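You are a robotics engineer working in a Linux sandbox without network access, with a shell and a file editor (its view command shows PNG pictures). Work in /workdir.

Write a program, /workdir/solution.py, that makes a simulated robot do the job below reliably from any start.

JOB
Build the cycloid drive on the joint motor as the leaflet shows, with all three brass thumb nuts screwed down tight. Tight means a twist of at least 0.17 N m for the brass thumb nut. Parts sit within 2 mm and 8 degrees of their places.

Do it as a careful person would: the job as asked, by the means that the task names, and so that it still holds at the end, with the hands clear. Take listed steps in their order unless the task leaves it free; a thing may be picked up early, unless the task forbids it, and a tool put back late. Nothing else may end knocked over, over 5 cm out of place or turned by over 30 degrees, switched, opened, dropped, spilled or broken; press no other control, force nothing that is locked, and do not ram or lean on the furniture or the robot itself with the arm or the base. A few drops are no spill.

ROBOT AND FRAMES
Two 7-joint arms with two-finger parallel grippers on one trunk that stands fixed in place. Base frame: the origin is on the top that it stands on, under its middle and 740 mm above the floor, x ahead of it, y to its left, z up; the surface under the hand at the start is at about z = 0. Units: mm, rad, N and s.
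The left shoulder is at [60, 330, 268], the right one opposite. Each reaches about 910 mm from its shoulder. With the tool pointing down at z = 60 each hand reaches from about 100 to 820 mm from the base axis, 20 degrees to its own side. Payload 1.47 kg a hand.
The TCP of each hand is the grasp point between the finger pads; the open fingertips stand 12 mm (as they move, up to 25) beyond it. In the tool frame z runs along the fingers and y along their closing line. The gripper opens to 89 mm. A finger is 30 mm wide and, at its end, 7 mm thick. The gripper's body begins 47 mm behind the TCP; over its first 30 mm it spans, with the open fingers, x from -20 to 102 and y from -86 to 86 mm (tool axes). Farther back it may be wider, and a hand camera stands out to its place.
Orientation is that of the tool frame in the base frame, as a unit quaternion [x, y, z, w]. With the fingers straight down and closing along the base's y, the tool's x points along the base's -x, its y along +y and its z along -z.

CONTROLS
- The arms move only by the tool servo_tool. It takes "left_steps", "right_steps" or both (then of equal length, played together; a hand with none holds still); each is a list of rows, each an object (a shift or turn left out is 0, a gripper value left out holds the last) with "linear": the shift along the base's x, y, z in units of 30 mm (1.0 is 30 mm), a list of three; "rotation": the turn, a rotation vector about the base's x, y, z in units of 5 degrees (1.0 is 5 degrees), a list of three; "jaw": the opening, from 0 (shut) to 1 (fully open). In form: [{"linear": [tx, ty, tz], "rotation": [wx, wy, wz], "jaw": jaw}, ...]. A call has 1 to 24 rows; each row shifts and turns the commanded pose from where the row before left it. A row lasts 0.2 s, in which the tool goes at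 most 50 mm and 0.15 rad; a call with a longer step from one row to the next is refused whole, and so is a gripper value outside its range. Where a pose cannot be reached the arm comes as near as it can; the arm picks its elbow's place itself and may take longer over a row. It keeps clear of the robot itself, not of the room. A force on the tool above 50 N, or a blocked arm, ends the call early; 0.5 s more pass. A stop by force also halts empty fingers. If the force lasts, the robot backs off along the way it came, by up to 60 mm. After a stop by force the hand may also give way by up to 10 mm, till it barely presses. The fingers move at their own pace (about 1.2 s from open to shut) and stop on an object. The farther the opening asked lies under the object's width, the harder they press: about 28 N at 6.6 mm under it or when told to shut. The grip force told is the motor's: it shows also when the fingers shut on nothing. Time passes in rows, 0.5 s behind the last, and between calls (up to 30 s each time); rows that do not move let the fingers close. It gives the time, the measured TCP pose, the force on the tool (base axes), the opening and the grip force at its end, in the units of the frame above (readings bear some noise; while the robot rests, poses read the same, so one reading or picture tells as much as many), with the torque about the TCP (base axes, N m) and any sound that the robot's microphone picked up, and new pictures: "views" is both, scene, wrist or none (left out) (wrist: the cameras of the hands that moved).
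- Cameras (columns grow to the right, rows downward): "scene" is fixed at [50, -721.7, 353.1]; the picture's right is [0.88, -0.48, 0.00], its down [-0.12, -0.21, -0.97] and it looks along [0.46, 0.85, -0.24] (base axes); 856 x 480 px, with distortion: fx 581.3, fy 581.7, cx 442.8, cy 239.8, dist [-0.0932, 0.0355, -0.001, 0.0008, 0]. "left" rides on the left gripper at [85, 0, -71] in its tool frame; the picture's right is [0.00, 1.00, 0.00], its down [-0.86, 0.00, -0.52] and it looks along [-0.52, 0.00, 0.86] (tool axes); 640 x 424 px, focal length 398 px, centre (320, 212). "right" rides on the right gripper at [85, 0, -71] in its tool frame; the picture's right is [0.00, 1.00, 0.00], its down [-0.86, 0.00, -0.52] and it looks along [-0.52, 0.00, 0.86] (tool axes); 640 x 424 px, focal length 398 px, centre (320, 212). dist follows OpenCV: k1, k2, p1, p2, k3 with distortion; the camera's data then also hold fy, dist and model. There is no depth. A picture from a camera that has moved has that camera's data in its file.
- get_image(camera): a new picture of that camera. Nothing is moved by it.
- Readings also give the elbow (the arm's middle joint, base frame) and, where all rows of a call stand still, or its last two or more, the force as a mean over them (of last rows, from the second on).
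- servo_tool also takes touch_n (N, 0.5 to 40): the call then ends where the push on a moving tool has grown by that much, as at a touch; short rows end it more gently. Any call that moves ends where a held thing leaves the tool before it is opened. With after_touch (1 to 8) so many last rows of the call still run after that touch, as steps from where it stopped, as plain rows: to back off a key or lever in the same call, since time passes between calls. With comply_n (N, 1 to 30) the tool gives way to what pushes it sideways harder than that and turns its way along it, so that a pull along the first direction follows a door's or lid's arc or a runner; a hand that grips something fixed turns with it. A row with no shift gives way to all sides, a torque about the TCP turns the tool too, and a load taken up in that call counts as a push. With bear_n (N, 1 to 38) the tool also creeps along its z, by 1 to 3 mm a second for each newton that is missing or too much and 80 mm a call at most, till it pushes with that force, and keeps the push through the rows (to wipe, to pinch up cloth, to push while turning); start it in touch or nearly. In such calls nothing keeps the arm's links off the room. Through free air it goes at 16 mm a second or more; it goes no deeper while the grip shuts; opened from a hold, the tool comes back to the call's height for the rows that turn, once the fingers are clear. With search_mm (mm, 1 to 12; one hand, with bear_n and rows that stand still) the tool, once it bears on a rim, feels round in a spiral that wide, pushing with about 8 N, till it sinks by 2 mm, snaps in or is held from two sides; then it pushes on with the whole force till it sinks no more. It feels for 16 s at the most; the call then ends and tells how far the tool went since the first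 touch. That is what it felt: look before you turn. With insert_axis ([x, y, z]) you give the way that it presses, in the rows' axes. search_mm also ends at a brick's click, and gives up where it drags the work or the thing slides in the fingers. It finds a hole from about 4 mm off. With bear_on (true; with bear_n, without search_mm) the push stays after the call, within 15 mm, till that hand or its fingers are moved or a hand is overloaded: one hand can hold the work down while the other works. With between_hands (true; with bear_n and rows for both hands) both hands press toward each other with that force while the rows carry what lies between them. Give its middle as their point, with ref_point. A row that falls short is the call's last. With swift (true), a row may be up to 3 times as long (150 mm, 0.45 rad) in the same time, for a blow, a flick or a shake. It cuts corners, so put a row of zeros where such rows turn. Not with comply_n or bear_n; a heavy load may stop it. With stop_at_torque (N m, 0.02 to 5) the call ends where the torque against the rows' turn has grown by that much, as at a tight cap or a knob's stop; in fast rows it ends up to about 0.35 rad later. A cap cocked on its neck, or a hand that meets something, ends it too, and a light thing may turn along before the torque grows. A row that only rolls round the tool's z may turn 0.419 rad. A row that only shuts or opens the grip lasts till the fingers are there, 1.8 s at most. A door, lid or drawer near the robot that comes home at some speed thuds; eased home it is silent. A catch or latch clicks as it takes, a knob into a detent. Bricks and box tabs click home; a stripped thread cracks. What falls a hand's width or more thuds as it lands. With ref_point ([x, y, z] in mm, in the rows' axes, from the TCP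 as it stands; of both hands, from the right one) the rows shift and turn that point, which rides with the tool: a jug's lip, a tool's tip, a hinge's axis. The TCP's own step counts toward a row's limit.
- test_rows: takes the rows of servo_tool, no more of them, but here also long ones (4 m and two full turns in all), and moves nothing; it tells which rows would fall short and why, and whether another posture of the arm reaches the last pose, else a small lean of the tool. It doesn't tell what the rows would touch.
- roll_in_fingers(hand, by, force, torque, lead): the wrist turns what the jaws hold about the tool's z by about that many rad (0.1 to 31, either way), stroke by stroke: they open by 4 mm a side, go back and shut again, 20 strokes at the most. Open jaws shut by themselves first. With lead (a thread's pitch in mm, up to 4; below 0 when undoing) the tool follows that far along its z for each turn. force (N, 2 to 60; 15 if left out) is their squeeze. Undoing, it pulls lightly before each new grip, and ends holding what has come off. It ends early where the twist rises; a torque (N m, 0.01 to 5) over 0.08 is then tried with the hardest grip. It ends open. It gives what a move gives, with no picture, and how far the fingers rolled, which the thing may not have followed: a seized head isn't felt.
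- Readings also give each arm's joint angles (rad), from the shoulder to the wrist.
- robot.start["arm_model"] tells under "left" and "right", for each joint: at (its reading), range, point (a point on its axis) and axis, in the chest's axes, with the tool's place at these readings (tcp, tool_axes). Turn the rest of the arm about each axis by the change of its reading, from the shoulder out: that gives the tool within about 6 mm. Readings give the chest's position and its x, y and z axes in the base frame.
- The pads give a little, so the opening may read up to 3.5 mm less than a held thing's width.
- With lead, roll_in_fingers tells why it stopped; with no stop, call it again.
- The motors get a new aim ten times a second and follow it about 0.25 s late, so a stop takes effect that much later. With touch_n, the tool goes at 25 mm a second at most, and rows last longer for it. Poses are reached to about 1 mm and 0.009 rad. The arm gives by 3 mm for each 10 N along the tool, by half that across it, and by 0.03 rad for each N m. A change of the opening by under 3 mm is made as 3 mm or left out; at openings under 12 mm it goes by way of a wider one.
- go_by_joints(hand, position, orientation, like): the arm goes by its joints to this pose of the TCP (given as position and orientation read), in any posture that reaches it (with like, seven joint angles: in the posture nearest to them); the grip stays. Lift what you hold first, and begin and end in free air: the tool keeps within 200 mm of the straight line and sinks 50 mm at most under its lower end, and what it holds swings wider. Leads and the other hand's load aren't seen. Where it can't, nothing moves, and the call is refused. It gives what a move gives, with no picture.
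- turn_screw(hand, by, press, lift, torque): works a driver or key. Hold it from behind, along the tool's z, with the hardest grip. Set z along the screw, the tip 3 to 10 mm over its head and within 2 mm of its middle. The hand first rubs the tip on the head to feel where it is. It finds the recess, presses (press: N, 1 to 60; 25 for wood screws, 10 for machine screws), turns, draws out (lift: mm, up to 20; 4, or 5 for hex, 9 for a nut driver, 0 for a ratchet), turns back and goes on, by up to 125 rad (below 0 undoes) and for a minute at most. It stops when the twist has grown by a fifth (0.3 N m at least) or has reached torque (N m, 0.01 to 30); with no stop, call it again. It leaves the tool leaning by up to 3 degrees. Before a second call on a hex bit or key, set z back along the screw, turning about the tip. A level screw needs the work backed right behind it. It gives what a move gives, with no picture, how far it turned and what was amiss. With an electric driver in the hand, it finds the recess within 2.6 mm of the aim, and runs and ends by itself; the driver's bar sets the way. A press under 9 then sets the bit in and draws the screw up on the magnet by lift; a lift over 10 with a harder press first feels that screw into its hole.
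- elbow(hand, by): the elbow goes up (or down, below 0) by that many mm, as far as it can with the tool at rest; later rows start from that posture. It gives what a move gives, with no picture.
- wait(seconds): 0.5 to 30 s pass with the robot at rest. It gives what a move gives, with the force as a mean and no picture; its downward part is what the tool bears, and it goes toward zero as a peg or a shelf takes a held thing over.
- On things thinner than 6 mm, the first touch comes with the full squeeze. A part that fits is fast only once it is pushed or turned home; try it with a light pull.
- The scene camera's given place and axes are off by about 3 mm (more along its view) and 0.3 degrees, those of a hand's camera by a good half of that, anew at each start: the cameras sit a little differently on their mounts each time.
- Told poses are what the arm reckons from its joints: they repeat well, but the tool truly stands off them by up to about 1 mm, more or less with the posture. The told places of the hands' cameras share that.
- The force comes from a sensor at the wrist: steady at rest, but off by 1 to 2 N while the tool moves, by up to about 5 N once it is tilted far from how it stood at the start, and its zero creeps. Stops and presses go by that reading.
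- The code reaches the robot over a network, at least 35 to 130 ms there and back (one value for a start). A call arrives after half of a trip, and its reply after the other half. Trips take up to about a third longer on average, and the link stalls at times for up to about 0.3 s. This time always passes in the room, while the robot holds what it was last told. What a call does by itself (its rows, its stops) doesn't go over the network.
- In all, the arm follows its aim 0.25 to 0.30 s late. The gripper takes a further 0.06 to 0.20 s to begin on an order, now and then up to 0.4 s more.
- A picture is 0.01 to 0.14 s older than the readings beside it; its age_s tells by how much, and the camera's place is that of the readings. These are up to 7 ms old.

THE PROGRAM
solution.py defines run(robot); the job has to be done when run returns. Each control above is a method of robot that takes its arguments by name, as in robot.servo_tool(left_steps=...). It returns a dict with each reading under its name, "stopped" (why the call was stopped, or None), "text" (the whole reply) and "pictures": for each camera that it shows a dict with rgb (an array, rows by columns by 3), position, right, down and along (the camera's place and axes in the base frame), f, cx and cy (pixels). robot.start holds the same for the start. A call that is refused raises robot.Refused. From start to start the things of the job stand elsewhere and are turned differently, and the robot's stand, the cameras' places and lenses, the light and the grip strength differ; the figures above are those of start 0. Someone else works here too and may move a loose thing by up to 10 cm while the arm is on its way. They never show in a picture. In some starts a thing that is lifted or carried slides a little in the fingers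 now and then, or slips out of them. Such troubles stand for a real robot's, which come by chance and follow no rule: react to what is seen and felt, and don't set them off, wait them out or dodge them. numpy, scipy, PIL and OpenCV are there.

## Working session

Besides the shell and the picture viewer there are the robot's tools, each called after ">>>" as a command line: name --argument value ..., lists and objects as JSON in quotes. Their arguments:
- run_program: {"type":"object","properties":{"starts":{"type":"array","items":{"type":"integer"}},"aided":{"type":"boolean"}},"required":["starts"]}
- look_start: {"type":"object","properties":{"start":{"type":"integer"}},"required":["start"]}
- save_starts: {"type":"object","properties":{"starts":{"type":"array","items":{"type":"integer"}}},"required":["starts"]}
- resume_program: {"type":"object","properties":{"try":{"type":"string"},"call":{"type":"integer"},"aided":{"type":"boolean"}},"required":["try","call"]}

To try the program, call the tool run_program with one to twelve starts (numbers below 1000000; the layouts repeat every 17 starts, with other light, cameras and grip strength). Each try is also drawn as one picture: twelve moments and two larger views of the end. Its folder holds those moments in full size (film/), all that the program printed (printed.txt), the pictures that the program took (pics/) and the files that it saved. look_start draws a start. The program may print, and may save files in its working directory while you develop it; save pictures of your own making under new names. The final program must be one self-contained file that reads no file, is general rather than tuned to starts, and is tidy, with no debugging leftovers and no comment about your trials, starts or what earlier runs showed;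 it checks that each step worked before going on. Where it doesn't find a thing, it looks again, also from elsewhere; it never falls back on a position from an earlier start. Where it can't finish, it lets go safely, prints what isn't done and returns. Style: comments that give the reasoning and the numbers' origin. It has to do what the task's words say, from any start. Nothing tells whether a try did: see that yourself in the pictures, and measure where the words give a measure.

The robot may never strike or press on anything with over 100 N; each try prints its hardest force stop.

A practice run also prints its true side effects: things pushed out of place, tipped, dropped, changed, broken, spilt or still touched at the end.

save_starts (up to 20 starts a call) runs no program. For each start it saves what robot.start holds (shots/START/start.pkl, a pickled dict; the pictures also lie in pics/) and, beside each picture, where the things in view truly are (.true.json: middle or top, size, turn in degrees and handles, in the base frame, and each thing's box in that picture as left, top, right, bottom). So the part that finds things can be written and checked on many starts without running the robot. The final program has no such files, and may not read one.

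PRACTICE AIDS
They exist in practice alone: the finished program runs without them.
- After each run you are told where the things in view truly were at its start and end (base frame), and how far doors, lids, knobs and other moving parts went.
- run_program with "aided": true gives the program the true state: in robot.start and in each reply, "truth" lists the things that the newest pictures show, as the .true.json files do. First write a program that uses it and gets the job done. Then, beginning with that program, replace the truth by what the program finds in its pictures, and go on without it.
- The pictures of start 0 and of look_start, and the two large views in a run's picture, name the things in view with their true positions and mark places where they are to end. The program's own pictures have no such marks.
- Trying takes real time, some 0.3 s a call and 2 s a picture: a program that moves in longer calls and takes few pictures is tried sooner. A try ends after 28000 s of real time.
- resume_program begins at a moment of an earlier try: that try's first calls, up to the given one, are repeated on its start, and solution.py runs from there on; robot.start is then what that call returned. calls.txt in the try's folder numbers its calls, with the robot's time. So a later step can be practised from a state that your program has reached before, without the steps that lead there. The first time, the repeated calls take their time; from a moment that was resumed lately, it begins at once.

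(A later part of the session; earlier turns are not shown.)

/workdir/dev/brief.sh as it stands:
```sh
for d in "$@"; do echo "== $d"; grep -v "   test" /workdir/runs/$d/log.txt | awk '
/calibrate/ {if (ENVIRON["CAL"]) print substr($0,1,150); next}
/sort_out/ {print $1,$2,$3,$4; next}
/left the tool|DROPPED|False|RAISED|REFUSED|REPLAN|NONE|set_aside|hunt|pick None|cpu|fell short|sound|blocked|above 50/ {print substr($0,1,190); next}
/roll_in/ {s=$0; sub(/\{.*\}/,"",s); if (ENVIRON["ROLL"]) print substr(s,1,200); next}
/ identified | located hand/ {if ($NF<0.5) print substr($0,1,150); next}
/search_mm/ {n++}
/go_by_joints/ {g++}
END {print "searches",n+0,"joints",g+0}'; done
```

>>> run_program --starts '[18,19,20,21,28,29]' --aided true

```text
start 18: the program ran to its end; ended at 1237 s after 625 calls; force stops 0; side effects: none; picture: runs/031_start18/film.png
truly, at the start (base frame, mm): bronze roller middle [448.0, 132.0, 7.0], turned -132.0 degrees; bronze roller middle [381.0, 278.0, 7.0], turned -77.0 degrees; bronze roller middle [196.0, 221.0, 7.0], turned -14.0 degrees; bronze roller middle [323.0, 224.0, 7.0], turned -44.0 degrees; bronze roller middle [523.0, 52.0, 7.0], turned -118.0 degrees; bronze roller middle [491.0, -8.0, 7.0], turned -136.0 degrees; bronze roller middle [278.0, 272.0, 7.0], turned 82.0 degrees; bronze roller middle [470.0, 45.0, 7.0], turned 144.0 degrees; large bearing middle [136.0, -182.0, 5.0], turned 144.0 degrees; lobed disc middle [347.0, -124.0, 9.0], turned -70.0 degrees; output hub middle [331.0, -236.0, 25.0], turned 86.0 degrees; three-armed cover middle [474.0, -185.0, 9.0], turned -94.0 degrees; brass thumb nut middle [277.0, 149.0, 7.0], turned -88.0 degrees; brass thumb nut middle [315.0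, 415.0, 7.0], turned 179.0 degrees; brass thumb nut middle [208.0, 93.0, 7.0], turned -30.0 degrees; cycloid drive leaflet middle [660.0, 12.0, 133.0], turned -88.0 degrees
truly, at the end (base frame, mm): bronze roller middle [363.0, 58.0, 53.0], turned -139.0 degrees; bronze roller middle [363.0, 2.0, 53.0], turned -108.0 degrees; bronze roller middle [295.0, 30.0, 53.0], turned -74.0 degrees; bronze roller middle [306.0, 58.0, 53.0], turned -22.0 degrees; bronze roller middle [335.0, -10.0, 53.0], turned 45.0 degrees; bronze roller middle [375.0, 30.0, 53.0], turned 107.0 degrees; large bearing middle [335.0, 30.0, 74.0], turned 133.0 degrees; lobed disc middle [334.0, 28.0, 55.0], turned -38.0 degrees; output hub middle [335.0, 30.0, 73.0], turned 116.0 degrees; three-armed cover middle [350.0, 30.0, 80.0], turned -90.0 degrees; brass thumb nut middle [398.0, 30.0, 83.0], turned -121.0 degrees; brass thumb nut middle [303.0, -25.0, 83.0], turned 87.0 degrees; brass thumb nut middle [304.0, 84.0, 83.0], turned -40.0 degrees
The drive is built and its three nuts are tight.

start 19: the program ran to its end; ended at 1285 s after 610 calls; force stops 0; side effects: none; picture: runs/031_start19/film.png
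truly, at the start (base frame, mm): bronze roller middle [523.0, 314.0, 7.0], turned -16.0 degrees; bronze roller middle [448.0, 249.0, 7.0], turned 36.0 degrees; bronze roller middle [379.0, 285.0, 7.0], turned -81.0 degrees; bronze roller middle [397.0, 169.0, 7.0], turned 62.0 degrees; bronze roller middle [289.0, 376.0, 7.0], turned 168.0 degrees; bronze roller middle [224.0, 348.0, 7.0], turned -162.0 degrees; bronze roller middle [415.0, 384.0, 7.0], turned 131.0 degrees; bronze roller middle [487.0, 314.0, 7.0], turned 155.0 degrees; small bearing middle [142.0, -224.0, 7.0], turned 144.0 degrees; large bearing middle [297.0, -312.0, 5.0], turned 156.0 degrees; lobed disc middle [480.0, 131.0, 9.0], turned 68.0 degrees; output hub middle [174.0, -156.0, 25.0], turned 163.0 degrees; three-armed cover middle [435.0, -174.0, 9.0], turned -19.0 degrees; brass thumb nut middle [456.0, 47.0, 7.0], turned -60.0 degrees; brass thumb nut middle [220.0, 113.0, 7.0], turned 155.0 degrees; brass thumb nut middle [347.0, 469.0, 7.0], turned -142.0 degrees
truly, at the end (base frame, mm): bronze roller middle [307.0, 1.0, 53.0], turned -91.0 degrees; bronze roller middle [363.0, 58.0, 53.0], turned 37.0 degrees; bronze roller middle [335.0, 70.0, 53.0], turned -107.0 degrees; bronze roller middle [375.0, 30.0, 53.0], turned 85.0 degrees; bronze roller middle [335.0, -10.0, 53.0], turned 99.0 degrees; bronze roller middle [295.0, 30.0, 53.0], turned 152.0 degrees; bronze roller middle [363.0, 2.0, 53.0], turned 102.0 degrees; bronze roller middle [307.0, 58.0, 53.0], turned 95.0 degrees; large bearing middle [335.0, 30.0, 74.0], turned 103.0 degrees; lobed disc middle [334.0, 25.0, 55.0], turned 64.0 degrees; output hub middle [335.0, 30.0, 73.0], turned -90.0 degrees; three-armed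 cover middle [327.0, 43.0, 80.0], turned 30.0 degrees; brass thumb nut middle [398.0, 30.0, 83.0], turned -83.0 degrees; brass thumb nut middle [304.0, 84.0, 83.0], turned 146.0 degrees; brass thumb nut middle [303.0, -25.0, 83.0], turned 111.0 degrees
The drive is built and its three nuts are tight.

start 20: the program ran to its end; ended at 1449 s after 714 calls; force stops 0; side effects: none; picture: runs/031_start20/film.png
truly, at the start (base frame, mm): bronze roller middle [545.0, 185.0, 7.0], turned 163.0 degrees; bronze roller middle [482.0, 257.0, 7.0], turned 147.0 degrees; bronze roller middle [436.0, 323.0, 7.0], turned -34.0 degrees; bronze roller middle [434.0, 76.0, 7.0], turned -107.0 degrees; bronze roller middle [332.0, 140.0, 7.0], turned -89.0 degrees; bronze roller middle [331.0, 278.0, 7.0], turned 176.0 degrees; bronze roller middle [203.0, 150.0, 7.0], turned -6.0 degrees; small bearing middle [462.0, -9.0, 7.0], turned 89.0 degrees; large bearing middle [400.0, -331.0, 5.0], turned -55.0 degrees; lobed disc middle [218.0, -94.0, 9.0], turned 160.0 degrees; output hub middle [264.0, -262.0, 25.0], turned 79.0 degrees; three-armed cover middle [478.0, -127.0, 9.0], turned 100.0 degrees; brass thumb nut middle [507.0, -12.0, 7.0], turned 147.0 degrees; brass thumb nut middle [410.0, 199.0, 7.0], turned -161.0 degrees; cycloid drive leaflet middle [669.0, 10.0, 133.0], turned -90.0 degrees
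truly, at the end (base frame, mm): bronze roller middle [295.0, 30.0, 53.0], turned -77.0 degrees; bronze roller middle [364.0, 2.0, 53.0], turned 52.0 degrees; bronze roller middle [307.0, 1.0, 53.0], turned 58.0 degrees; bronze roller middle [335.0, -10.0, 53.0], turned -80.0 degrees; bronze roller middle [375.0, 30.0, 53.0], turned -118.0 degrees; bronze roller middle [307.0, 59.0, 53.0], turned 124.0 degrees; large bearing middle [335.0, 30.0, 74.0], turned -46.0 degrees; lobed disc middle [336.0, 27.0, 55.0], turned 169.0 degrees; output hub middle [335.0, 30.0, 73.0], turned 17.0 degrees; three-armed cover middle [327.0, 17.0, 80.0], turned 150.0 degrees; brass thumb nut middle [398.0, 30.0, 83.0], turned 109.0 degrees; brass thumb nut middle [304.0, 85.0, 83.0], turned 147.0 degrees; brass thumb nut middle [304.0, -25.0, 83.0], turned 69.0 degrees
The drive is built and its three nuts are tight.

start 21: the program ran to its end; ended at 1364 s after 694 calls; force stops 0; side effects: none; picture: runs/031_start21/film.png
truly, at the start (base frame, mm): bronze roller middle [492.0, -87.0, 7.0], turned 83.0 degrees; bronze roller middle [459.0, 245.0, 7.0], turned -134.0 degrees; bronze roller middle [530.0, 175.0, 7.0], turned -61.0 degrees; bronze roller middle [524.0, 136.0, 7.0], turned -28.0 degrees; bronze roller middle [243.0, 232.0, 7.0], turned 103.0 degrees; bronze roller middle [222.0, 302.0, 7.0], turned 145.0 degrees; bronze roller middle [633.0, 230.0, 7.0], turned -46.0 degrees; bronze roller middle [290.0, 250.0, 7.0], turned -132.0 degrees; small bearing middle [522.0, 34.0, 7.0], turned -115.0 degrees; large bearing middle [194.0, -211.0, 5.0], turned -41.0 degrees; lobed disc middle [245.0, 146.0, 9.0], turned 72.0 degrees; output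 hub middle [238.0, -103.0, 25.0], turned -160.0 degrees; three-armed cover middle [401.0, -148.0, 9.0], turned -87.0 degrees; brass thumb nut middle [371.0, 343.0, 7.0], turned 103.0 degrees; brass thumb nut middle [449.0, 149.0, 7.0], turned 71.0 degrees; brass thumb nut middle [421.0, 260.0, 7.0], turned -174.0 degrees
truly, at the end (base frame, mm): bronze roller middle [375.0, 30.0, 53.0], turned 31.0 degrees; bronze roller middle [295.0, 30.0, 53.0], turned -136.0 degrees; bronze roller middle [363.0, 58.0, 53.0], turned -89.0 degrees; bronze roller middle [335.0, 70.0, 53.0], turned 81.0 degrees; bronze roller middle [335.0, -10.0, 53.0], turned 111.0 degrees; bronze roller middle [363.0, 2.0, 53.0], turned 164.0 degrees; bronze roller middle [307.0, 58.0, 53.0], turned 175.0 degrees; large bearing middle [335.0, 30.0, 74.0], turned -11.0 degrees; lobed disc middle [335.0, 26.0, 55.0], turned 65.0 degrees; output hub middle [335.0, 30.0, 73.0], turned -143.0 degrees; three-armed cover middle [351.0, 29.0, 80.0], turned -90.0 degrees; brass thumb nut middle [303.0, -25.0, 83.0], turned 28.0 degrees; brass thumb nut middle [398.0, 30.0, 83.0], turned 39.0 degrees; brass thumb nut middle [304.0, 84.0, 83.0], turned 130.0 degrees
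The drive is built and its three nuts are tight.

start 28: the program ran to its end; ended at 1665 s after 681 calls; force stops 0; side effects: none; picture: runs/031_start28/film.png
truly, at the start (base frame, mm): bronze roller middle [364.0, 208.0, 7.0], turned -11.0 degrees; bronze roller middle [210.0, 3.0, 7.0], turned -70.0 degrees; bronze roller middle [453.0, 74.0, 7.0], turned 84.0 degrees; bronze roller middle [164.0, 288.0, 7.0], turned 116.0 degrees; bronze roller middle [388.0, -136.0, 7.0], turned -157.0 degrees; bronze roller middle [433.0, 153.0, 7.0], turned 140.0 degrees; bronze roller middle [272.0, 277.0, 7.0], turned -14.0 degrees; bronze roller middle [405.0, 203.0, 7.0], turned 24.0 degrees; small bearing middle [146.0, 20.0, 7.0], turned 179.0 degrees; large bearing middle [167.0, -57.0, 5.0], turned 150.0 degrees; lobed disc middle [295.0, -185.0, 9.0], turned 78.0 degrees; output hub middle [157.0, -246.0, 25.0], turned 108.0 degrees; three-armed cover middle [545.0, -267.0, 9.0], turned 19.0 degrees; brass thumb nut middle [351.0, 130.0, 7.0], turned -42.0 degrees; brass thumb nut middle [404.0, 303.0, 7.0], turned -98.0 degrees; brass thumb nut middle [427.0, 256.0, 7.0], turned -38.0 degrees
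truly, at the end (base frame, mm): bronze roller middle [307.0, 8.0, 53.0], turned -63.0 degrees; bronze roller middle [363.0, 8.0, 53.0], turned -107.0 degrees; bronze roller middle [364.0, -49.0, 53.0], turned 126.0 degrees; bronze roller middle [307.0, -48.0, 53.0], turned -140.0 degrees; bronze roller middle [335.0, -60.0, 53.0], turned -52.0 degrees; bronze roller middle [295.0, -20.0, 53.0], turned -6.0 degrees; large bearing middle [335.0, -20.0, 74.0], turned 126.0 degrees; lobed disc middle [335.0, -24.0, 55.0], turned 119.0 degrees; output hub middle [335.0, -20.0, 73.0], turned 118.0 degrees; three-armed cover middle [327.0, -7.0, 80.0], turned 30.0 degrees; brass thumb nut middle [398.0, -20.0, 83.0], turned -87.0 degrees; brass thumb nut middle [303.0, -75.0, 83.0], turned 175.0 degrees; brass thumb nut middle [304.0, 34.0, 83.0], turned -95.0 degrees; cycloid drive leaflet middle [630.0, 74.0, 133.0], turned -92.0 degrees
The drive is built and its three nuts are tight.

start 29: the program ran to its end; ended at 1467 s after 778 calls; force stops 0; side effects: none; picture: runs/031_start29/film.png
truly, at the start (base frame, mm): bronze roller middle [417.0, 260.0, 7.0], turned -24.0 degrees; bronze roller middle [312.0, 120.0, 7.0], turned -155.0 degrees; bronze roller middle [267.0, 91.0, 7.0], turned -158.0 degrees; bronze roller middle [495.0, 372.0, 7.0], turned 143.0 degrees; bronze roller middle [444.0, -99.0, 7.0], turned 76.0 degrees; bronze roller middle [162.0, 182.0, 7.0], turned -133.0 degrees; bronze roller middle [351.0, 426.0, 7.0], turned 135.0 degrees; small bearing middle [86.0, -27.0, 7.0], turned 41.0 degrees; large bearing middle [169.0, 24.0, 5.0], turned 65.0 degrees; lobed disc middle [443.0, 32.0, 9.0], turned -87.0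 degrees; output hub middle [160.0, -224.0, 25.0], turned 165.0 degrees; three-armed cover middle [336.0, -223.0, 9.0], turned 84.0 degrees; brass thumb nut middle [350.0, 248.0, 7.0], turned 38.0 degrees; brass thumb nut middle [371.0, 151.0, 7.0], turned 80.0 degrees; brass thumb nut middle [251.0, 242.0, 7.0], turned -25.0 degrees; cycloid drive leaflet middle [619.0, -7.0, 133.0], turned -89.0 degrees
truly, at the end (base frame, mm): bronze roller middle [245.0, -20.0, 53.0], turned -53.0 degrees; bronze roller middle [314.0, 8.0, 53.0], turned -165.0 degrees; bronze roller middle [325.0, -20.0, 53.0], turned 135.0 degrees; bronze roller middle [285.0, -60.0, 53.0], turned 90.0 degrees; bronze roller middle [257.0, -48.0, 53.0], turned 13.0 degrees; bronze roller middle [285.0, 20.0, 53.0], turned 75.0 degrees; bronze roller middle [257.0, 8.0, 53.0], turned 176.0 degrees; bronze roller middle [314.0, -48.0, 53.0], turned 38.0 degrees; large bearing middle [285.0, -20.0, 74.0], turned -31.0 degrees; lobed disc middle [285.0, -22.0, 55.0], turned -90.0 degrees; output hub middle [285.0, -20.0, 73.0], turned -142.0 degrees; three-armed cover middle [277.0, -33.0, 80.0], turned 150.0 degrees; brass thumb nut middle [253.0, -75.0, 83.0], turned -33.0 degrees; brass thumb nut middle [348.0, -20.0, 83.0], turned 31.0 degrees; brass thumb nut middle [253.0, 35.0, 83.0], turned -119.0 degrees
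The drive is built and its three nuts are tight.
```

```bash
cd /workdir/dev; ROLL=1 sh brief.sh 031_start18 031_start19 031_start20 031_start21 031_start28 031_start29 | cut -c1-200
```

```text
== 031_start18
[67 89] sort_out 16/16
[256 305] set_aside roller [288.17 205.35   7.  ] tilt 0.00 yaw 0.29 hand [314.99 190.7  106.83  -0.5   -0.3 ]
[480 577] set_aside large bearing [ 200.48 -111.22    5.  ] tilt 0.00 yaw -0.05 hand [210.93 -94.94 105.73   1.    -0.3 ]
[559 744]    roll_in_fingers left  [398.2, 30.3, 108.0] [0.1, 0.1, -0.4] 36.0  ['fingers rolled: 18.326']
[560 806]    roll_in_fingers left  [398.7, 30.0, 106.1] [-0.3, 0.1, -0.5] 35.6  ['fingers rolled: 15.708']
[561 841]    roll_in_fingers left  [397.7, 30.1, 104.4] [0.2, 0.1, -0.2] 36.4 the twist at the wrist rose to the torque asked for ['fingers rolled: 4.049']
[588 938]    roll_in_fingers left  [303.3, 85.1, 108.4] [0.0, 0.2, -0.2] 36.0  ['fingers rolled: 18.326']
[589 1000]    roll_in_fingers left  [303.9, 84.8, 105.4] [-0.6, -0.2, -0.5] 36.0  ['fingers rolled: 15.708']
[590 1035]    roll_in_fingers left  [303.4, 85.0, 104.4] [-0.1, 0.1, -0.6] 36.4 the twist at the wrist rose to the torque asked for ['fingers rolled: 4.049']
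[618 1135]    roll_in_fingers left  [304.0, -23.9, 110.1] [0.0, 0.1, -0.1] 35.6  ['fingers rolled: 18.326']
[619 1195]    roll_in_fingers left  [303.2, -23.8, 107.7] [0.0, 0.1, -0.4] 35.6  ['fingers rolled: 15.708']
[620 1229]    roll_in_fingers left  [303.8, -24.0, 106.8] [0.2, -0.2, -0.7] 35.6 the twist at the wrist rose to the torque asked for ['fingers rolled: 4.032']
[625 1237] cpu 53 elbow y (517.2, 1, [390.9, 248.4, 333.6])
searches 1 joints 13
== 031_start19
[67 87] sort_out 16/16
[104 146] identified roller [447.51 248.38   7.  ] tilt 0.00 yaw 0.00 share 0.46
[105 148] examine RAISED Missed()
[133 181] sort_out 15/15
[230 322] set_aside roller [320. 330.   7.] tilt 0.00 yaw 0.00 hand [349.54 330.   106.54   0.    -0.3 ]
[381 528] set_aside small bearing [ 274.59 -183.19    7.  ] tilt 0.00 yaw 0.17 hand [ 267.68 -143.17  102.02   -1.4     0.5 ]
[541 796]    roll_in_fingers right  [398.4, 30.0, 107.3] [-0.1, -0.3, -0.5] 35.5  ['fingers rolled: 18.5']
[542 856]    roll_in_fingers right  [398.2, 29.8, 104.1] [-0.1, -1.1, -0.9] 35.2  ['fingers rolled: 15.533']
[543 890]    roll_in_fingers right  [397.9, 29.8, 103.0] [0.3, -0.6, -0.7] 35.2 the twist at the wrist rose to the torque asked for ['fingers rolled: 4.049']
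[569 984]    roll_in_fingers left  [304.0, 84.3, 107.4] [-0.1, 0.0, 0.4] 35.5  ['fingers rolled: 18.326']
[570 1044]    roll_in_fingers left  [303.4, 84.9, 104.3] [0.1, -0.5, 0.7] 36.4  ['fingers rolled: 15.708']
[571 1078]    roll_in_fingers left  [303.8, 84.5, 102.5] [-0.1, -0.3, 0.4] 35.2 the twist at the wrist rose to the torque asked for ['fingers rolled: 4.049']
[601 1180]    roll_in_fingers left  [303.9, -24.8, 108.9] [-0.1, -0.4, 0.4] 35.5  ['fingers rolled: 19.199']
[602 1241]    roll_in_fingers left  [303.3, -24.4, 106.8] [-0.1, -0.2, 0.2] 35.5  ['fingers rolled: 15.708']
[603 1274]    roll_in_fingers left  [303.7, -24.5, 107.3] [-0.1, -0.5, 0.2] 35.5 the twist at the wrist rose to the torque asked for ['fingers rolled: 3.595']
[610 1285] cpu 69 elbow y (500.1, 1, [336.5, 317.7, 361.0])
searches 2 joints 16
== 031_start20
[67 92] sort_out 16/16
[295 426] set_aside roller [308.39 406.84   7.  ] tilt 0.00 yaw 0.04 hand [345.8  418.41 102.68   0.3   -0.45]
[415 574] play the arm fell short [ 266.4 -256.4  359.6]
[500 696] located hand cover [  0.62   0.23 -19.01] tilt 0.00 yaw 0.17 d [-0.16 -0.02 -0.09] share 0.39
[504 715] insert cover False yaw 1.90 off [ 6.57 -4.84 34.77] w 48.0
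[509 725] set_aside cover [ 299.35 -166.25   12.5 ] tilt 0.00 yaw 1.77 hand [ 299.59 -166.87  111.79    1.6     0.  ]
[516 733] identified cover [ 300.   -165.44   12.54] tilt 0.00 yaw 1.67 share 0.45
[517 735] examine RAISED Missed()
[545 771] sort_out 4/4
[593 896]    roll_in_fingers right  [398.2, 30.0, 108.0] [-0.4, 0.1, -0.2] 36.0  ['fingers rolled: 18.326']
[594 959]    roll_in_fingers right  [398.1, 29.8, 106.0] [-0.2, 0.0, -0.1] 36.0  ['fingers rolled: 15.708']
[595 1005]    roll_in_fingers right  [398.0, 30.1, 104.7] [-0.4, -0.1, -0.2] 36.8 the twist at the wrist rose to the torque asked for ['fingers rolled: 4.416']
[623 1104]    roll_in_fingers left  [303.2, 84.6, 108.0] [0.0, 0.1, 0.0] 36.0  ['fingers rolled: 18.326']
[624 1166]    roll_in_fingers left  [304.1, 84.5, 103.9] [0.3, 0.2, 0.2] 36.4  ['fingers rolled: 15.708']
[625 1209]    roll_in_fingers left  [303.4, 84.3, 102.6] [0.3, 0.0, 0.3] 35.5 the twist at the wrist rose to the torque asked for ['fingers rolled: 4.224']
[681 1255] set_aside nut [274.59 183.19   7.5 ] tilt 0.00 yaw 0.19 hand [295.38 168.97 107.92  -0.6   -0.3 ]
[707 1355]    roll_in_fingers left  [303.6, -24.2, 107.4] [0.4, -0.1, 0.6] 35.5  ['fingers rolled: 19.199']
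[708 1415]    roll_in_fingers left  [303.3, -24.4, 105.2] [0.7, -0.5, 0.3] 35.5  ['fingers rolled: 15.708']
[709 1440]    roll_in_fingers left  [304.0, -24.8, 104.0] [0.3, -0.5, 0.3] 35.5 the twist at the wrist rose to the torque asked for ['fingers rolled: 2.321']
[714 1449] cpu 64 elbow y (537.2, 1, [377.7, 267.8, 315.1])
searches 3 joints 19
== 031_start21
[67 92] sort_out 16/16
[109 161] pick None
[115 172] identified roller [521.63 142.29   7.  ] tilt 0.00 yaw -0.00 share 0.03
[116 173] examine RAISED Missed()
[144 207] sort_out 15/15
[233 291] set_aside roller [327.11 217.07   7.  ] tilt 0.00 yaw -0.14 hand [335.95 213.33 107.85  -0.4   -0.  ]
[400 495] set_aside roller [314.82 278.35   7.  ] tilt 0.00 yaw 0.06 hand [344.27 272.38 107.3   -0.2   -0.3 ]
[629 879]    roll_in_fingers left  [397.5, 31.2, 107.6] [0.2, -0.1, -0.1] 35.5  ['fingers rolled: 19.199']
[630 940]    roll_in_fingers left  [397.4, 30.7, 105.5] [0.1, 0.0, -0.2] 35.5  ['fingers rolled: 15.708']
[631 975]    roll_in_fingers left  [397.7, 30.8, 105.1] [0.2, 0.1, -0.3] 35.5 the twist at the wrist rose to the torque asked for ['fingers rolled: 3.665']
[658 1071]    roll_in_fingers left  [303.5, 85.2, 106.8] [0.4, -0.1, -0.2] 35.5  ['fingers rolled: 18.326']
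[659 1131]    roll_in_fingers left  [303.1, 85.3, 102.8] [-0.2, -0.1, -0.4] 35.2  ['fingers rolled: 15.708']
[660 1164]    roll_in_fingers left  [303.6, 85.4, 101.2] [-0.1, 0.0, -0.2] 35.2 the twist at the wrist rose to the torque asked for ['fingers rolled: 3.613']
[687 1262]    roll_in_fingers left  [304.8, -24.3, 109.3] [-0.1, 0.1, -0.1] 35.5  ['fingers rolled: 18.326']
[688 1322]    roll_in_fingers left  [304.4, -25.1, 107.4] [0.1, -0.2, -0.1] 35.5  ['fingers rolled: 15.708']
[689 1356]    roll_in_fingers left  [303.9, -24.0, 106.2] [0.2, -0.1, -0.2] 35.5 the twist at the wrist rose to the torque asked for ['fingers rolled: 4.049']
[694 1364] cpu 70 elbow y (401.2, 490, [334.6, 28.1, 360.2])
searches 2 joints 17
== 031_start28
[67 87] sort_out 16/16
[161 213] identified roller [432.68 152.79   7.  ] tilt 0.00 yaw 0.00 share 0.45
[162 215] examine RAISED Missed()
[190 246] sort_out 13/13
[325 430] set_aside roller [308.39 253.16   7.  ] tilt 0.00 yaw -0.03 hand [345.16 241.79 103.24  -0.3   -0.45]
[432 584] set_aside hub [ 274.59 -183.19   36.  ] tilt 0.00 yaw 0.60 hand [ 314.64 -155.79  124.82    0.6    -0.45]
[507 689] located hand cover [  0.13  -0.22 -16.56] tilt 0.00 yaw 1.89 d [ 0.9  -0.07  3.99] share 0.46
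[512 712] insert cover False yaw 0.21 off [ 0.11  2.08 33.04] w 47.9
[517 721] set_aside cover [ 354.74 -205.39   12.5 ] tilt 0.00 yaw 2.29 hand [ 354.54 -205.24  109.16    0.4     0.  ]
[543 769] play the arm fell short [335.1 -25.9 145.7]
[568 862]    roll_in_fingers left  [397.7, -20.1, 108.8] [0.1, 0.2, -0.4] 35.5  ['fingers rolled: 18.151']
[569 923]    roll_in_fingers left  [397.7, -19.8, 106.0] [0.4, 0.0, -0.1] 35.5  ['fingers rolled: 15.708']
[570 993]    roll_in_fingers left  [397.7, -20.6, 102.6] [0.0, 0.2, -0.4] 35.2  ['fingers rolled: 9.39']
[571 1054]    roll_in_fingers left  [398.5, -19.9, 102.0] [0.3, -0.1, -0.4] 35.2  ['fingers rolled: 7.243']
[572 1129]    roll_in_fingers left  [398.3, -20.7, 102.3] [0.1, 0.2, -0.2] 35.5  ['fingers rolled: 12.374']
[573 1185]    roll_in_fingers left  [398.1, -19.8, 101.9] [0.0, 0.1, 0.0] 36.4 the twist at the wrist rose to the torque asked for ['fingers rolled: 8.203']
[591 1204]    servo_tool left {'touch_n': 10} [428.4, 256.3, 45.1] [0.1, 0.2, -0.3] 0.0 stopped in row 5 (left hand): the held thing left the tool; the commanded pose is now the  []
[591 1204] play RAISED Missed()
[620 1237] sort_out 2/2
[643 1327]    roll_in_fingers left  [303.3, 34.2, 108.7] [0.1, 0.2, 0.0] 36.4  ['fingers rolled: 19.199']
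[644 1388]    roll_in_fingers left  [303.1, 34.9, 107.0] [0.0, 0.3, 0.1] 35.5  ['fingers rolled: 15.708']
[645 1434]    roll_in_fingers left  [303.1, 34.7, 106.0] [0.2, 0.4, -0.1] 35.5 the twist at the wrist rose to the torque asked for ['fingers rolled: 6.824']
[672 1531]    roll_in_fingers left  [303.4, -74.7, 107.4] [0.0, 0.2, -0.1] 35.5  ['fingers rolled: 18.326']
[673 1591]    roll_in_fingers left  [303.6, -74.3, 103.6] [-0.3, 0.3, 0.2] 35.2  ['fingers rolled: 15.533']
[674 1650]    roll_in_fingers left  [303.0, -74.2, 101.7] [0.1, 0.1, -0.1] 35.2 the twist at the wrist rose to the torque asked for ['fingers rolled: 8.831']
[681 1665] cpu 75 elbow y (457.0, 644, [303.1, 34.9, 107.0])
searches 0 joints 13
== 031_start29
[67 92] sort_out 16/16
[193 234] identified roller [162.1  182.42   7.01] tilt 0.00 yaw 0.00 share 0.41
[194 235] examine RAISED Missed()
[222 268] sort_out 13/13
[273 314] set_aside roller [200.48 111.22   7.  ] tilt 0.00 yaw -0.19 hand [202.6   81.24 106.76  -1.5   -0.3 ]
[350 424] set_aside roller [314.82 381.65   7.  ] tilt 0.00 yaw -0.07 hand [343.9  387.55 107.08   0.2   -0.3 ]
[459 587] set_aside small bearing [ 193.75 -151.78    7.  ] tilt 0.00 yaw 0.22 hand [ 226.83 -162.01  102.82   -0.3    -0.45]
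[563 710] set_aside hub [ 318.7  -355.96   36.  ] tilt 0.00 yaw 0.50 hand [ 343.54 -324.66  129.85    0.9    -0.3 ]
[575 726]    servo_tool right {'touch_n': 10} [319.3, -356.3, 82.9] [-0.5, 0.4, -0.1] 0.0 stopped in row 6 (right hand): the held thing left the tool; the commanded pose is now the []
[575 726] play RAISED Missed()
[603 757] sort_out 6/6
[687 891] play the arm fell short [ 397.1 -338.6  355.9]
[712 982]    roll_in_fingers left  [347.8, -20.6, 109.6] [0.2, 0.4, 0.6] 35.7  ['fingers rolled: 18.151']
[713 1042]    roll_in_fingers left  [347.6, -20.0, 107.8] [0.1, 0.0, 0.5] 35.7  ['fingers rolled: 15.708']
[714 1076]    roll_in_fingers left  [348.3, -20.2, 107.1] [0.0, 0.0, 0.4] 35.7 the twist at the wrist rose to the torque asked for ['fingers rolled: 4.032']
[741 1173]    roll_in_fingers left  [253.2, 33.7, 107.3] [0.1, 0.2, 0.1] 35.7  ['fingers rolled: 18.5']
[742 1233]    roll_in_fingers left  [253.2, 34.0, 104.8] [0.1, -0.2, 0.0] 35.1  ['fingers rolled: 15.708']
[743 1267]    roll_in_fingers left  [253.2, 34.0, 102.9] [-0.3, 0.3, 0.1] 35.1 the twist at the wrist rose to the torque asked for ['fingers rolled: 3.595']
[771 1365]    roll_in_fingers left  [254.0, -74.7, 108.8] [0.5, 0.0, 0.7] 35.7  ['fingers rolled: 18.326']
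[772 1426]    roll_in_fingers left  [252.9, -74.8, 107.6] [0.0, 0.3, 0.5] 35.7  ['fingers rolled: 15.708']
[773 1459]    roll_in_fingers left  [252.9, -75.0, 106.9] [0.5, 0.1, 0.2] 35.7 the twist at the wrist rose to the torque asked for ['fingers rolled: 3.595']
[778 1467] cpu 95 elbow y (429.0, 395, [495.5, 370.6, 28.0])
searches 1 joints 16
```

```bash
cd /workdir/dev; awk '$1>="[492" && $1<="[510" && length($1)==4' ../runs/031_start20/log.txt | cut -c1-220; echo; awk '$1>="[498" && $1<="[546" && length($1)==4' ../runs/031_start28/log.txt | cut -c1-220; echo;  awk '$1>="[405" && $1<="[418" && length($1)==4' ../runs/031_start20/log.txt | cut -c1-220; echo; awk '$1>="[680" && $1<="[690" && length($1)==4' ../runs/031_start29/log.txt | cut -c1-220; sed -n 566,574p ../runs/031_start28/calls.txt | cut -c1-300
```

```text
[495 683] home_in [-0.37 -0.98 -0.32]
[496 684]    servo_tool right {'touch_n': 4} [335.6, 28.5, 120.1] [-0.5, 0.1, 0.4] 48.8 stopped in row 4 (right hand): the force on the tool changed by as much as was asked; the  []
[497 694]    servo_tool right {'bear_n': 12, 'search_mm': 3} [337.3, 22.3, 113.6] [-0.7, -0.4, 0.8] 48.4 stopped in row 4 (right hand): it sank and bears again, or is held from two sides; the com ['the right tool went si
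[500 696] located hand cover [  0.62   0.23 -19.01] tilt 0.00 yaw 0.17 d [-0.16 -0.02 -0.09] share 0.39
[502 700]    servo_tool right {'touch_n': 4} [336.3, 29.7, 119.5] [0.0, 0.0, -0.3] 48.0 stopped in row 4 (right hand): the force on the tool changed by as much as was asked; the  []
[503 714]    servo_tool right {'bear_n': 12, 'search_mm': 3} [338.3, 24.8, 110.9] [0.4, 0.3, 0.9] 48.0 stopped in row 4 (right hand): it sank and bears again, or is held from two sides; the com ['the right tool went sinc
[504 715] insert cover False yaw 1.90 off [ 6.57 -4.84 34.77] w 48.0
[509 725] set_aside cover [ 299.35 -166.25   12.5 ] tilt 0.00 yaw 1.77 hand [ 299.59 -166.87  111.79    1.6     0.  ]

[501 670] located hand cover [ -0.77  -0.14 -20.55] tilt 0.00 yaw 1.89 d [-1.08  0.   -1.47] share 0.58
[503 673]    servo_tool right {'touch_n': 4} [335.3, -19.3, 120.5] [-0.7, 0.0, -0.8] 48.5 stopped in row 5 (right hand): the force on the tool changed by as much as was asked; the  []
[507 689] located hand cover [  0.13  -0.22 -16.56] tilt 0.00 yaw 1.89 d [ 0.9  -0.07  3.99] share 0.46
[510 693]    servo_tool right {'touch_n': 4} [334.9, -19.7, 117.9] [-1.1, 0.2, -0.4] 47.9 stopped in row 4 (right hand): the force on the tool changed by as much as was asked; the  []
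[512 712] insert cover False yaw 0.21 off [ 0.11  2.08 33.04] w 47.9
[515 718]    servo_tool right {'touch_n': 3} [354.4, -206.6, 28.9] [-0.6, 0.2, -0.6] 47.9 stopped in row 9 (right hand): the force on the tool changed by as much as was asked; the  []
[517 721] set_aside cover [ 354.74 -205.39   12.5 ] tilt 0.00 yaw 2.29 hand [ 354.54 -205.24  109.16    0.4     0.  ]
[519 724] approach cover [ 354.74 -205.39   12.5 ] tilt 0.00 yaw 2.29 right [ 354.74 -205.39   31.48    0.52    0.  ] cost -12.9 elbow [ -30.  -348.8  551. ] swing 18
[521 725] identified cover [ 353.84 -206.41   12.56] tilt 0.00 yaw 0.09 share 0.91
[524 728] identified cover [ 354.08 -206.64   12.49] tilt 0.00 yaw 0.08 share 0.89
[529 736] pick cover [  0.27   0.   -18.81] tilt 0.00 yaw -0.44 w 48.8 at [ 353.9 -206.4   46.9]
[531 737] located hand cover [  0.89  -0.09 -18.6 ] tilt 0.00 yaw -0.43 d [ 0.62 -0.09  0.21] share 0.77
[535 742] located hand cover [  1.04  -0.16 -18.26] tilt 0.00 yaw -0.43 d [ 0.15 -0.07  0.34] share 0.65
[539 747] home_in [-0.82  0.22 -1.16]
[540 748]    servo_tool right {'touch_n': 4} [334.3, -20.1, 119.2] [0.4, 0.3, -1.7] 48.8 stopped in row 4 (right hand): the force on the tool changed by as much as was asked; the  []
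[541 766] insert cover True yaw 0.36 off [ 0.91 -0.68 -2.17] w 48.5
[543 769] play the arm fell short [335.1 -25.9 145.7]
[545 770] located cover [334.8  -19.87  83.42] tilt 0.00 yaw -0.01 d [ 0.17  0.18 -0.08] share 0.72

[405 563]   test left left hand would fall short: row 13, 14, 15 (row 13: the arm would meet the other arm; short by 15.0 mm and 0.0
[406 563]   test left left hand would fall short: row 11 (row 11: the arm would meet the other arm; short by 4.0 mm and 0.017 rad; a
[406 563] travel no left [ 264.   -262.    217.1    -2.09    0.  ]
[407 563]   test left left hand would fall short: row 13, 14, 15 (row 13: the arm would meet the other arm; short by 14.0 mm and 0.0
[408 563]   test left left hand would fall short: row 11 (row 11: the arm would meet the other arm; short by 6.0 mm and 0.0 rad; ano
[408 563] travel no left [ 264.   -262.    217.1    -0.26    0.  ]
[409 563]   test left left hand would fall short: row 13, 14, 15 (row 13: the arm would meet the other arm; short by 15.0 mm and 0.0
[410 563]   test left left hand would fall short: row 11 (row 11: the arm would meet the other arm; short by 4.0 mm and 0.017 rad; a
[410 563] travel no left [ 264.   -262.    217.1    -2.36    0.  ]
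[411 563]   test left left hand would fall short: row 13, 14, 15 (row 13: the arm would meet the other arm; short by 14.0 mm and 0.0
[412 563]   test left left hand would fall short: row 11 (row 11: the arm would meet the other arm; short by 6.0 mm and 0.0 rad; ano
[412 563] travel no left [ 264.  -262.   217.1    0.     0. ]
[413 563]   test left left hand would fall short: row 13, 14, 15 (row 13: the arm would meet the other arm; short by 12.0 mm and 0.0
[415 574] play the arm fell short [ 266.4 -256.4  359.6]
[415 574] travel no left [ 264.   -262.    217.1    -2.62    0.  ]
[416 574]   test left left hand would fall short: row 11, 12 (row 11: the arm would meet the other arm; short by 1.0 mm and 0.244 ra

[680 863]    servo_tool right {'touch_n': 4} [285.7, -19.9, 120.4] [-0.2, 0.5, -1.0] 48.7 stopped in row 4 (right hand): the force on the tool changed by as much as was asked; the  []
[681 881] insert cover True yaw 1.34 off [-1.01  0.75 -3.17] w 48.7
[685 886] located cover [284.3  -19.06  83.23] tilt 0.00 yaw 0.00 d [-0.97  0.93 -0.27] share 0.79
[687 891] play the arm fell short [ 397.1 -338.6  355.9]
[690 894]    go_by_joints left {} [400.2, 340.0, 359.9] [0.2, 0.4, 0.4] 0.0  []
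566 798.2 s servo_tool
567 800.0 s servo_tool
568 862.5 s roll_in_fingers
569 923.0 s roll_in_fingers
570 993.4 s roll_in_fingers
571 1054.5 s roll_in_fingers
572 1129.2 s roll_in_fingers
573 1184.9 s roll_in_fingers
574 1186.1 s servo_tool
```

```bash
cd /workdir/runs; for d in 022_start0 023_* 025_* 026_* 031_*; do echo -n "$d: "; grep -E "search_mm|insert " $d/log.txt | awk '/search_mm/ {s++; next} {n=$4; if (s||$0~/False/) printf "%s(%d%s) ", n, s, ($0~/False/?"F":""); s=0} END {print ""}'; done; echo; grep -h "insert cover" 02[2356]_*/log.txt 031_*/log.txt | cut -c1-100; grep -h -B3 "insert cover True" 031_start2[89]/log.txt | cut -c1-200; cat 031_start28/printed.txt | head
```

```text
022_start0: roller(1) 
023_start10: roller(1) 
023_start14: hub(1) nut(1) 
023_start8: 
023_start9: roller(1) 
025_start5: 
025_start6: 
025_start7: roller(1) 
025_start9: roller(1) roller(1) 
026_start5: 
031_start18: small(1) 
031_start19: roller(1) roller(1) 
031_start20: roller(1) cover(2F) 
031_start21: roller(1) roller(1) 
031_start28: cover(0F) 
031_start29: small(1) 

[514 623] insert cover True yaw 0.25 off [0.27 0.16 0.  ] w 48.5
[499 648] insert cover True yaw 0.45 off [-0.26  0.47  0.08] w 48.7
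[580 771] insert cover True yaw 0.25 off [ 0.07  0.83 -0.27] w 48.4
[505 586] insert cover True yaw 1.16 off [ 0.52  0.43 -0.27] w 48.2
[534 674] insert cover True yaw 0.37 off [ 0.23  0.17 -0.36] w 48.7
[576 764] insert cover True yaw 1.21 off [ 0.04  0.92 -0.27] w 48.8
[587 744] insert cover True yaw -0.08 off [ 0.66  0.42 -0.26] w 48.8
[530 645] insert cover True yaw 0.34 off [ 0.34 -0.01 -0.54] w 48.8
[515 707] insert cover True yaw 1.11 off [-0.01 -0.18 -0.34] w 48.0
[504 715] insert cover False yaw 1.90 off [ 6.57 -4.84 34.77] w 48.0
[567 805] insert cover True yaw 0.66 off [ 0.02  0.88 -0.16] w 48.8
[599 779] insert cover True yaw 0.46 off [ 0.55 -0.05 -0.21] w 48.8
[512 712] insert cover False yaw 0.21 off [ 0.11  2.08 33.04] w 47.9
[541 766] insert cover True yaw 0.36 off [ 0.91 -0.68 -2.17] w 48.5
[681 881] insert cover True yaw 1.34 off [-1.01  0.75 -3.17] w 48.7
[535 742] located hand cover [  1.04  -0.16 -18.26] tilt 0.00 yaw -0.43 d [ 0.15 -0.07  0.34] share 0.65
[539 747] home_in [-0.82  0.22 -1.16]
[540 748]    servo_tool right {'touch_n': 4} [334.3, -20.1, 119.2] [0.4, 0.3, -1.7] 48.8 stopped in row 4 (right hand): the force on the tool changed by as much as was asked; the  []
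[541 766] insert cover True yaw 0.36 off [ 0.91 -0.68 -2.17] w 48.5
--
[673 853] located hand cover [  0.88  -0.01 -19.14] tilt 0.00 yaw 0.67 d [ 0.44 -0.01 -0.08] share 0.82
[677 859] located hand cover [  0.8    0.3  -19.47] tilt 0.00 yaw 0.67 d [-0.08  0.31 -0.33] share 0.78
[680 863]    servo_tool right {'touch_n': 4} [285.7, -19.9, 120.4] [-0.2, 0.5, -1.0] 48.7 stopped in row 4 (right hand): the force on the tool changed by as much as was asked; the  []
[681 881] insert cover True yaw 1.34 off [-1.01  0.75 -3.17] w 48.7
The drive is built and its three nuts are tight.
```

```bash
cd /workdir/dev; cat > ../solution.py <<'E'
import numpy as np
def run(robot):
    S='left'
    def show(tag,o):
        print(tag,o[S+'_position'],'F',o[S+'_force'],'T',o[S+'_torque'],'w',o[S+'_gripper_width'],o[S+'_finger_force'],'|',(o['stopped'] or '')[:200],[l for l in o['text'].split('\n') if any(w in l for w in ('sound','rolled'))])
        return o
    def truth():
        o=robot.get_image(camera=S)
        print('   truth',[(t['centre'],t['yaw']) for t in o['truth'] if 'nut' in t['name'] and t['centre'][2]>50])
    def to(z):
        o=robot.wait(seconds=.5); return robot.servo_tool(left_steps=[{'linear':[0,0,(z-o[S+'_position'][2])/30]},{}])
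    truth()
    for k in range(6):
        to(107)
        o=show('roll',robot.roll_in_fingers(hand=S,by=2.4,force=15,torque=.25,lead=1)); truth()
        if o['stopped']: break
    print(o['text'][:900])
    to(107); show('roll again',robot.roll_in_fingers(hand=S,by=25,force=15,torque=.25,lead=1)); truth()
    to(107); show('shut',robot.servo_tool(left_steps=[{'jaw':0}])); show('wait',robot.wait(seconds=1))
    for k in range(8):
        show('turn',robot.servo_tool(left_steps=[{'rotation':[0,0,-.15]}]*1+[{}]*3))
    truth()
    show('open',robot.servo_tool(left_steps=[{'jaw':.4}])); show('wait',robot.wait(seconds=1))
    for lim in (.17,.2,.24):
        robot.servo_tool(left_steps=[{'jaw':0}])
        show(f'lim {lim}',robot.servo_tool(left_steps=[{'rotation':[0,0,-.25]}]*16,stop_at_torque=lim)); truth()
        robot.servo_tool(left_steps=[{'jaw':.4}])
E
```

```text
(no output)
```

>>> resume_program --try "031_start28" --call 569 --aided true

```text
start 28: the program ran to its end; ended at 1206 s after 56 calls; force stops 0; side effects: cy cover is still touched; picture: runs/032_start28/film.png
truly, at the start (base frame, mm): bronze roller middle [364.0, 208.0, 7.0], turned -11.0 degrees; bronze roller middle [210.0, 3.0, 7.0], turned -70.0 degrees; bronze roller middle [453.0, 74.0, 7.0], turned 84.0 degrees; bronze roller middle [164.0, 288.0, 7.0], turned 116.0 degrees; bronze roller middle [388.0, -136.0, 7.0], turned -157.0 degrees; bronze roller middle [433.0, 153.0, 7.0], turned 140.0 degrees; bronze roller middle [272.0, 277.0, 7.0], turned -14.0 degrees; bronze roller middle [405.0, 203.0, 7.0], turned 24.0 degrees; small bearing middle [146.0, 20.0, 7.0], turned 179.0 degrees; large bearing middle [167.0, -57.0, 5.0], turned 150.0 degrees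; lobed disc middle [295.0, -185.0, 9.0], turned 78.0 degrees; output hub middle [157.0, -246.0, 25.0], turned 108.0 degrees; three-armed cover middle [545.0, -267.0, 9.0], turned 19.0 degrees; brass thumb nut middle [351.0, 130.0, 7.0], turned -42.0 degrees; brass thumb nut middle [404.0, 303.0, 7.0], turned -98.0 degrees; brass thumb nut middle [427.0, 256.0, 7.0], turned -38.0 degrees
truly, at the end (base frame, mm): bronze roller middle [363.0, 8.0, 53.0], turned -107.0 degrees; bronze roller middle [335.0, 20.0, 53.0], turned 92.0 degrees; bronze roller middle [364.0, -49.0, 53.0], turned 126.0 degrees; bronze roller middle [375.0, -20.0, 53.0], turned 148.0 degrees; bronze roller middle [335.0, -60.0, 53.0], turned -52.0 degrees; bronze roller middle [295.0, -20.0, 53.0], turned -6.0 degrees; large bearing middle [335.0, -20.0, 74.0], turned 126.0 degrees; lobed disc middle [335.0, -24.0, 55.0], turned 119.0 degrees; output hub middle [335.0, -20.0, 73.0], turned 118.0 degrees; three-armed cover middle [327.0, -7.0, 80.0], turned 30.0 degrees; brass thumb nut middle [398.0, -20.0, 83.0], turned -84.0 degrees; cycloid drive leaflet middle [630.0, 74.0, 133.0], turned -92.0 degrees
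orientation: [0.043, 0.999, -0.002, 0.004]
left_force: [0.0, 0.1, -0.2]
left_mean force: [0.23, -0.04, -0.24]
left_torque: [-0.03, 0.01, -0.04]
left_gripper_width: 36.7
left_finger_force: 0.0
left_joint angles: [-1.372, -0.391, 2.128, 2.135, 0.447, 0.836, -2.744]
left_elbow: [76.9, 187.0, 528.3]
right_position: [399.6, -339.7, 359.4]
right_orientation: [1.0, 0.003, 0.003, 0.001]
right_force: [-0.3, 0.1, -1.1]
right_mean force: [-0.32, 0.18, -1.05]
right_torque: [-0.01, -0.03, 0.0]
right_gripper_width: 54.1
right_finger_force: 0.1
right_joint angles: [0.099, -0.468, -0.094, 2.108, -0.045, 1.494, 0.012]
right_elbow: [-25.0, -343.1, 552.8]
chest position: [0.0, -0.1, 267.9]
chest axes: [[1.0, 0.0, 0.0], [0.0, 1.0, 0.0], [0.0, 0.0, 1.0]]
fingers rolled: 2.409
strokes: 2
roll again [397.7, -19.9, 104.5] F [0.2, 0.2, -0.2] T [-0.03, 0.05, -0.03] w 35.2 0.1 |  ['fingers rolled: 9.425']
   truth [([398.0, -20.0, 83.0], -84.0)]
shut [398.1, -19.7, 106.5] F [0.9, 0.9, -0.1] T [0.02, -0.02, -0.05] w 23.1 23.0 |  []
wait [398.1, -19.8, 106.5] F [0.7, 1.4, 0.4] T [-0.03, 0.03, -0.02] w 23.1 22.8 |  []
turn [398.0, -20.0, 106.6] F [2.5, 2.0, -0.1] T [-0.08, 0.08, 0.04] w 23.1 22.7 |  []
turn [397.8, -19.8, 106.6] F [4.6, 0.9, -0.1] T [-0.09, 0.02, -0.04] w 23.1 22.4 |  []
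turn [397.7, -19.9, 106.7] F [5.1, 3.1, -0.1] T [-0.03, 0.03, 0.11] w 23.1 22.7 |  []
turn [397.6, -20.0, 106.7] F [4.2, 2.7, -0.1] T [-0.07, 0.09, 0.1] w 23.1 23.0 |  []
turn [397.5, -20.0, 106.7] F [3.8, 4.9, 0.1] T [0.02, 0.04, 0.08] w 23.6 22.7 |  []
turn [397.5, -20.0, 106.7] F [5.0, 3.8, 0.0] T [0.02, 0.06, 0.1] w 23.6 22.9 |  []
turn [397.3, -19.9, 106.7] F [7.0, 4.2, 0.0] T [-0.04, 0.05, 0.1] w 23.6 23.2 |  []
turn [397.3, -19.9, 106.7] F [7.1, 4.0, 0.0] T [0.06, -0.03, 0.04] w 23.6 23.2 |  []
   truth [([398.0, -20.0, 83.0], -84.0)]
open [397.4, -19.9, 106.7] F [0.2, 0.2, 0.1] T [-0.05, 0.03, -0.04] w 35.5 0.2 |  []
wait [397.4, -19.9, 106.7] F [0.3, 0.2, 0.1] T [-0.04, 0.05, -0.04] w 35.5 0.1 |  []
lim 0.17 [394.1, -19.8, 105.0] F [18.4, 11.7, 0.0] T [0.08, -0.19, 0.09] w 24.5 22.6 |  []
   truth [([398.0, -20.0, 83.0], -84.0)]
lim 0.2 [392.7, -19.4, 105.4] F [1.8, 1.4, 0.6] T [-0.07, 0.22, -0.16] w 24.8 23.3 | stopped in row 11 (left hand): the torque grew by the amount asked; the commanded pose is now the measured one []
   truth [([398.0, -20.0, 83.0], -84.0)]
lim 0.24 [391.2, -19.7, 106.1] F [12.6, 8.0, 12.1] T [0.05, 0.27, 0.06] w 24.5 22.9 |  []
   truth [([398.0, -20.0, 83.0], -84.0)]
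```

```bash
cd /workdir; cut -c1-330 runs/032_start28/printed.txt | head -24
```

```text
   truth [([398.0, -20.0, 84.0], 160.0)]
roll [397.9, -19.5, 106.3] F [0.4, 0.2, -0.2] T [-0.02, 0.07, -0.03] w 35.5 0.1 |  ['fingers rolled: 2.409']
   truth [([398.0, -20.0, 83.0], 22.0)]
roll [397.2, -19.9, 106.4] F [0.2, 0.0, -0.3] T [0.0, 0.03, -0.03] w 36.0 0.2 |  ['fingers rolled: 2.409']
   truth [([398.0, -20.0, 83.0], -78.0)]
roll [397.9, -19.9, 106.0] F [0.1, 0.2, -0.3] T [-0.03, 0.02, -0.02] w 36.7 0.0 |  ['fingers rolled: 2.409']
   truth [([398.0, -20.0, 83.0], -79.0)]
roll [397.8, -19.6, 105.8] F [0.4, 0.1, -0.2] T [-0.02, 0.06, -0.03] w 36.0 0.1 |  ['fingers rolled: 2.409']
   truth [([398.0, -20.0, 83.0], -80.0)]
roll [398.2, -19.4, 107.3] F [0.3, -0.1, -0.3] T [0.0, 0.04, -0.01] w 36.0 0.0 |  ['fingers rolled: 2.409']
   truth [([398.0, -20.0, 83.0], -81.0)]
roll [398.2, -19.8, 107.3] F [0.0, 0.1, -0.2] T [-0.03, 0.01, -0.04] w 36.7 0.0 |  ['fingers rolled: 2.409']
   truth [([398.0, -20.0, 83.0], -82.0)]
t: 1099.9
left_position: [398.2, -19.8, 107.3]
left_orientation: [0.043, 0.999, -0.002, 0.004]
left_force: [0.0, 0.1, -0.2]
left_mean force: [0.23, -0.04, -0.24]
left_torque: [-0.03, 0.01, -0.04]
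left_gripper_width: 36.7
left_finger_force: 0.0
left_joint angles: [-1.372, -0.391, 2.128, 2.135, 0.447, 0.836, -2.744]
left_elbow: [76.9, 187.0, 528.3]
right_position: [399.6, -339.7, 359.4]
```

```bash
cd /workdir/dev; cat > ../solution.py <<'E'
import numpy as np
from scipy.spatial.transform import Rotation as R
def run(robot):
    S='left'
    def yaw():
        o=robot.get_image(camera=S)
        return [t['yaw'] for t in o['truth'] if 'nut' in t['name'] and t['centre'][2]>50]
    def mean(n=8):
        os=[robot.wait(seconds=.5) for _ in range(n)]
        return np.mean([o[S+'_torque'] for o in os],0),np.mean([o[S+'_force'] for o in os],0),os[-1],np.std([o[S+'_torque'][2] for o in os])
    def show(tag,o):
        print(tag,o[S+'_position'],'w',o[S+'_gripper_width'],'|',(o['stopped'] or '')[:200],[l for l in o['text'].split('\n') if any(w in l for w in ('sound','rolled','strokes'))],yaw())
        return o
    def to(z):
        o=robot.wait(seconds=.5); return robot.servo_tool(left_steps=[{'linear':list((np.array([398,-20,z])-o[S+'_position'])/30)},{}])
    to(107); show('roll',robot.roll_in_fingers(hand=S,by=3.4,force=15,torque=.25,lead=1))
    to(107); T0,F0,o,sd=mean(16); print('zero',T0.round(3),sd)
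    for g in range(5):
        to(106); robot.servo_tool(left_steps=[{'jaw':0}])
        for k in range(4):
            robot.servo_tool(left_steps=[{'rotation':[0,0,-.6]}]+[{}])
            T,F,o,sd=mean(6); a=R.from_quat(o[S+'_orientation']).as_matrix()[:,0]
            print(g,k,'hand',round(np.degrees(np.arctan2(a[1],a[0])),1),o[S+'_position'],'Tz',round(T[2]-T0[2],3),'F',(F-F0).round(1),'w',o[S+'_gripper_width'],yaw())
        robot.servo_tool(left_steps=[{'jaw':.4}])
    for f,t in ((60,.15),(60,.18),(60,.2),(60,.22),(60,.25),(60,.3)):
        to(107); show(f'roll {f} {t}',robot.roll_in_fingers(hand=S,by=3,force=f,torque=t,lead=1))
E
```

```text
(no output)
```

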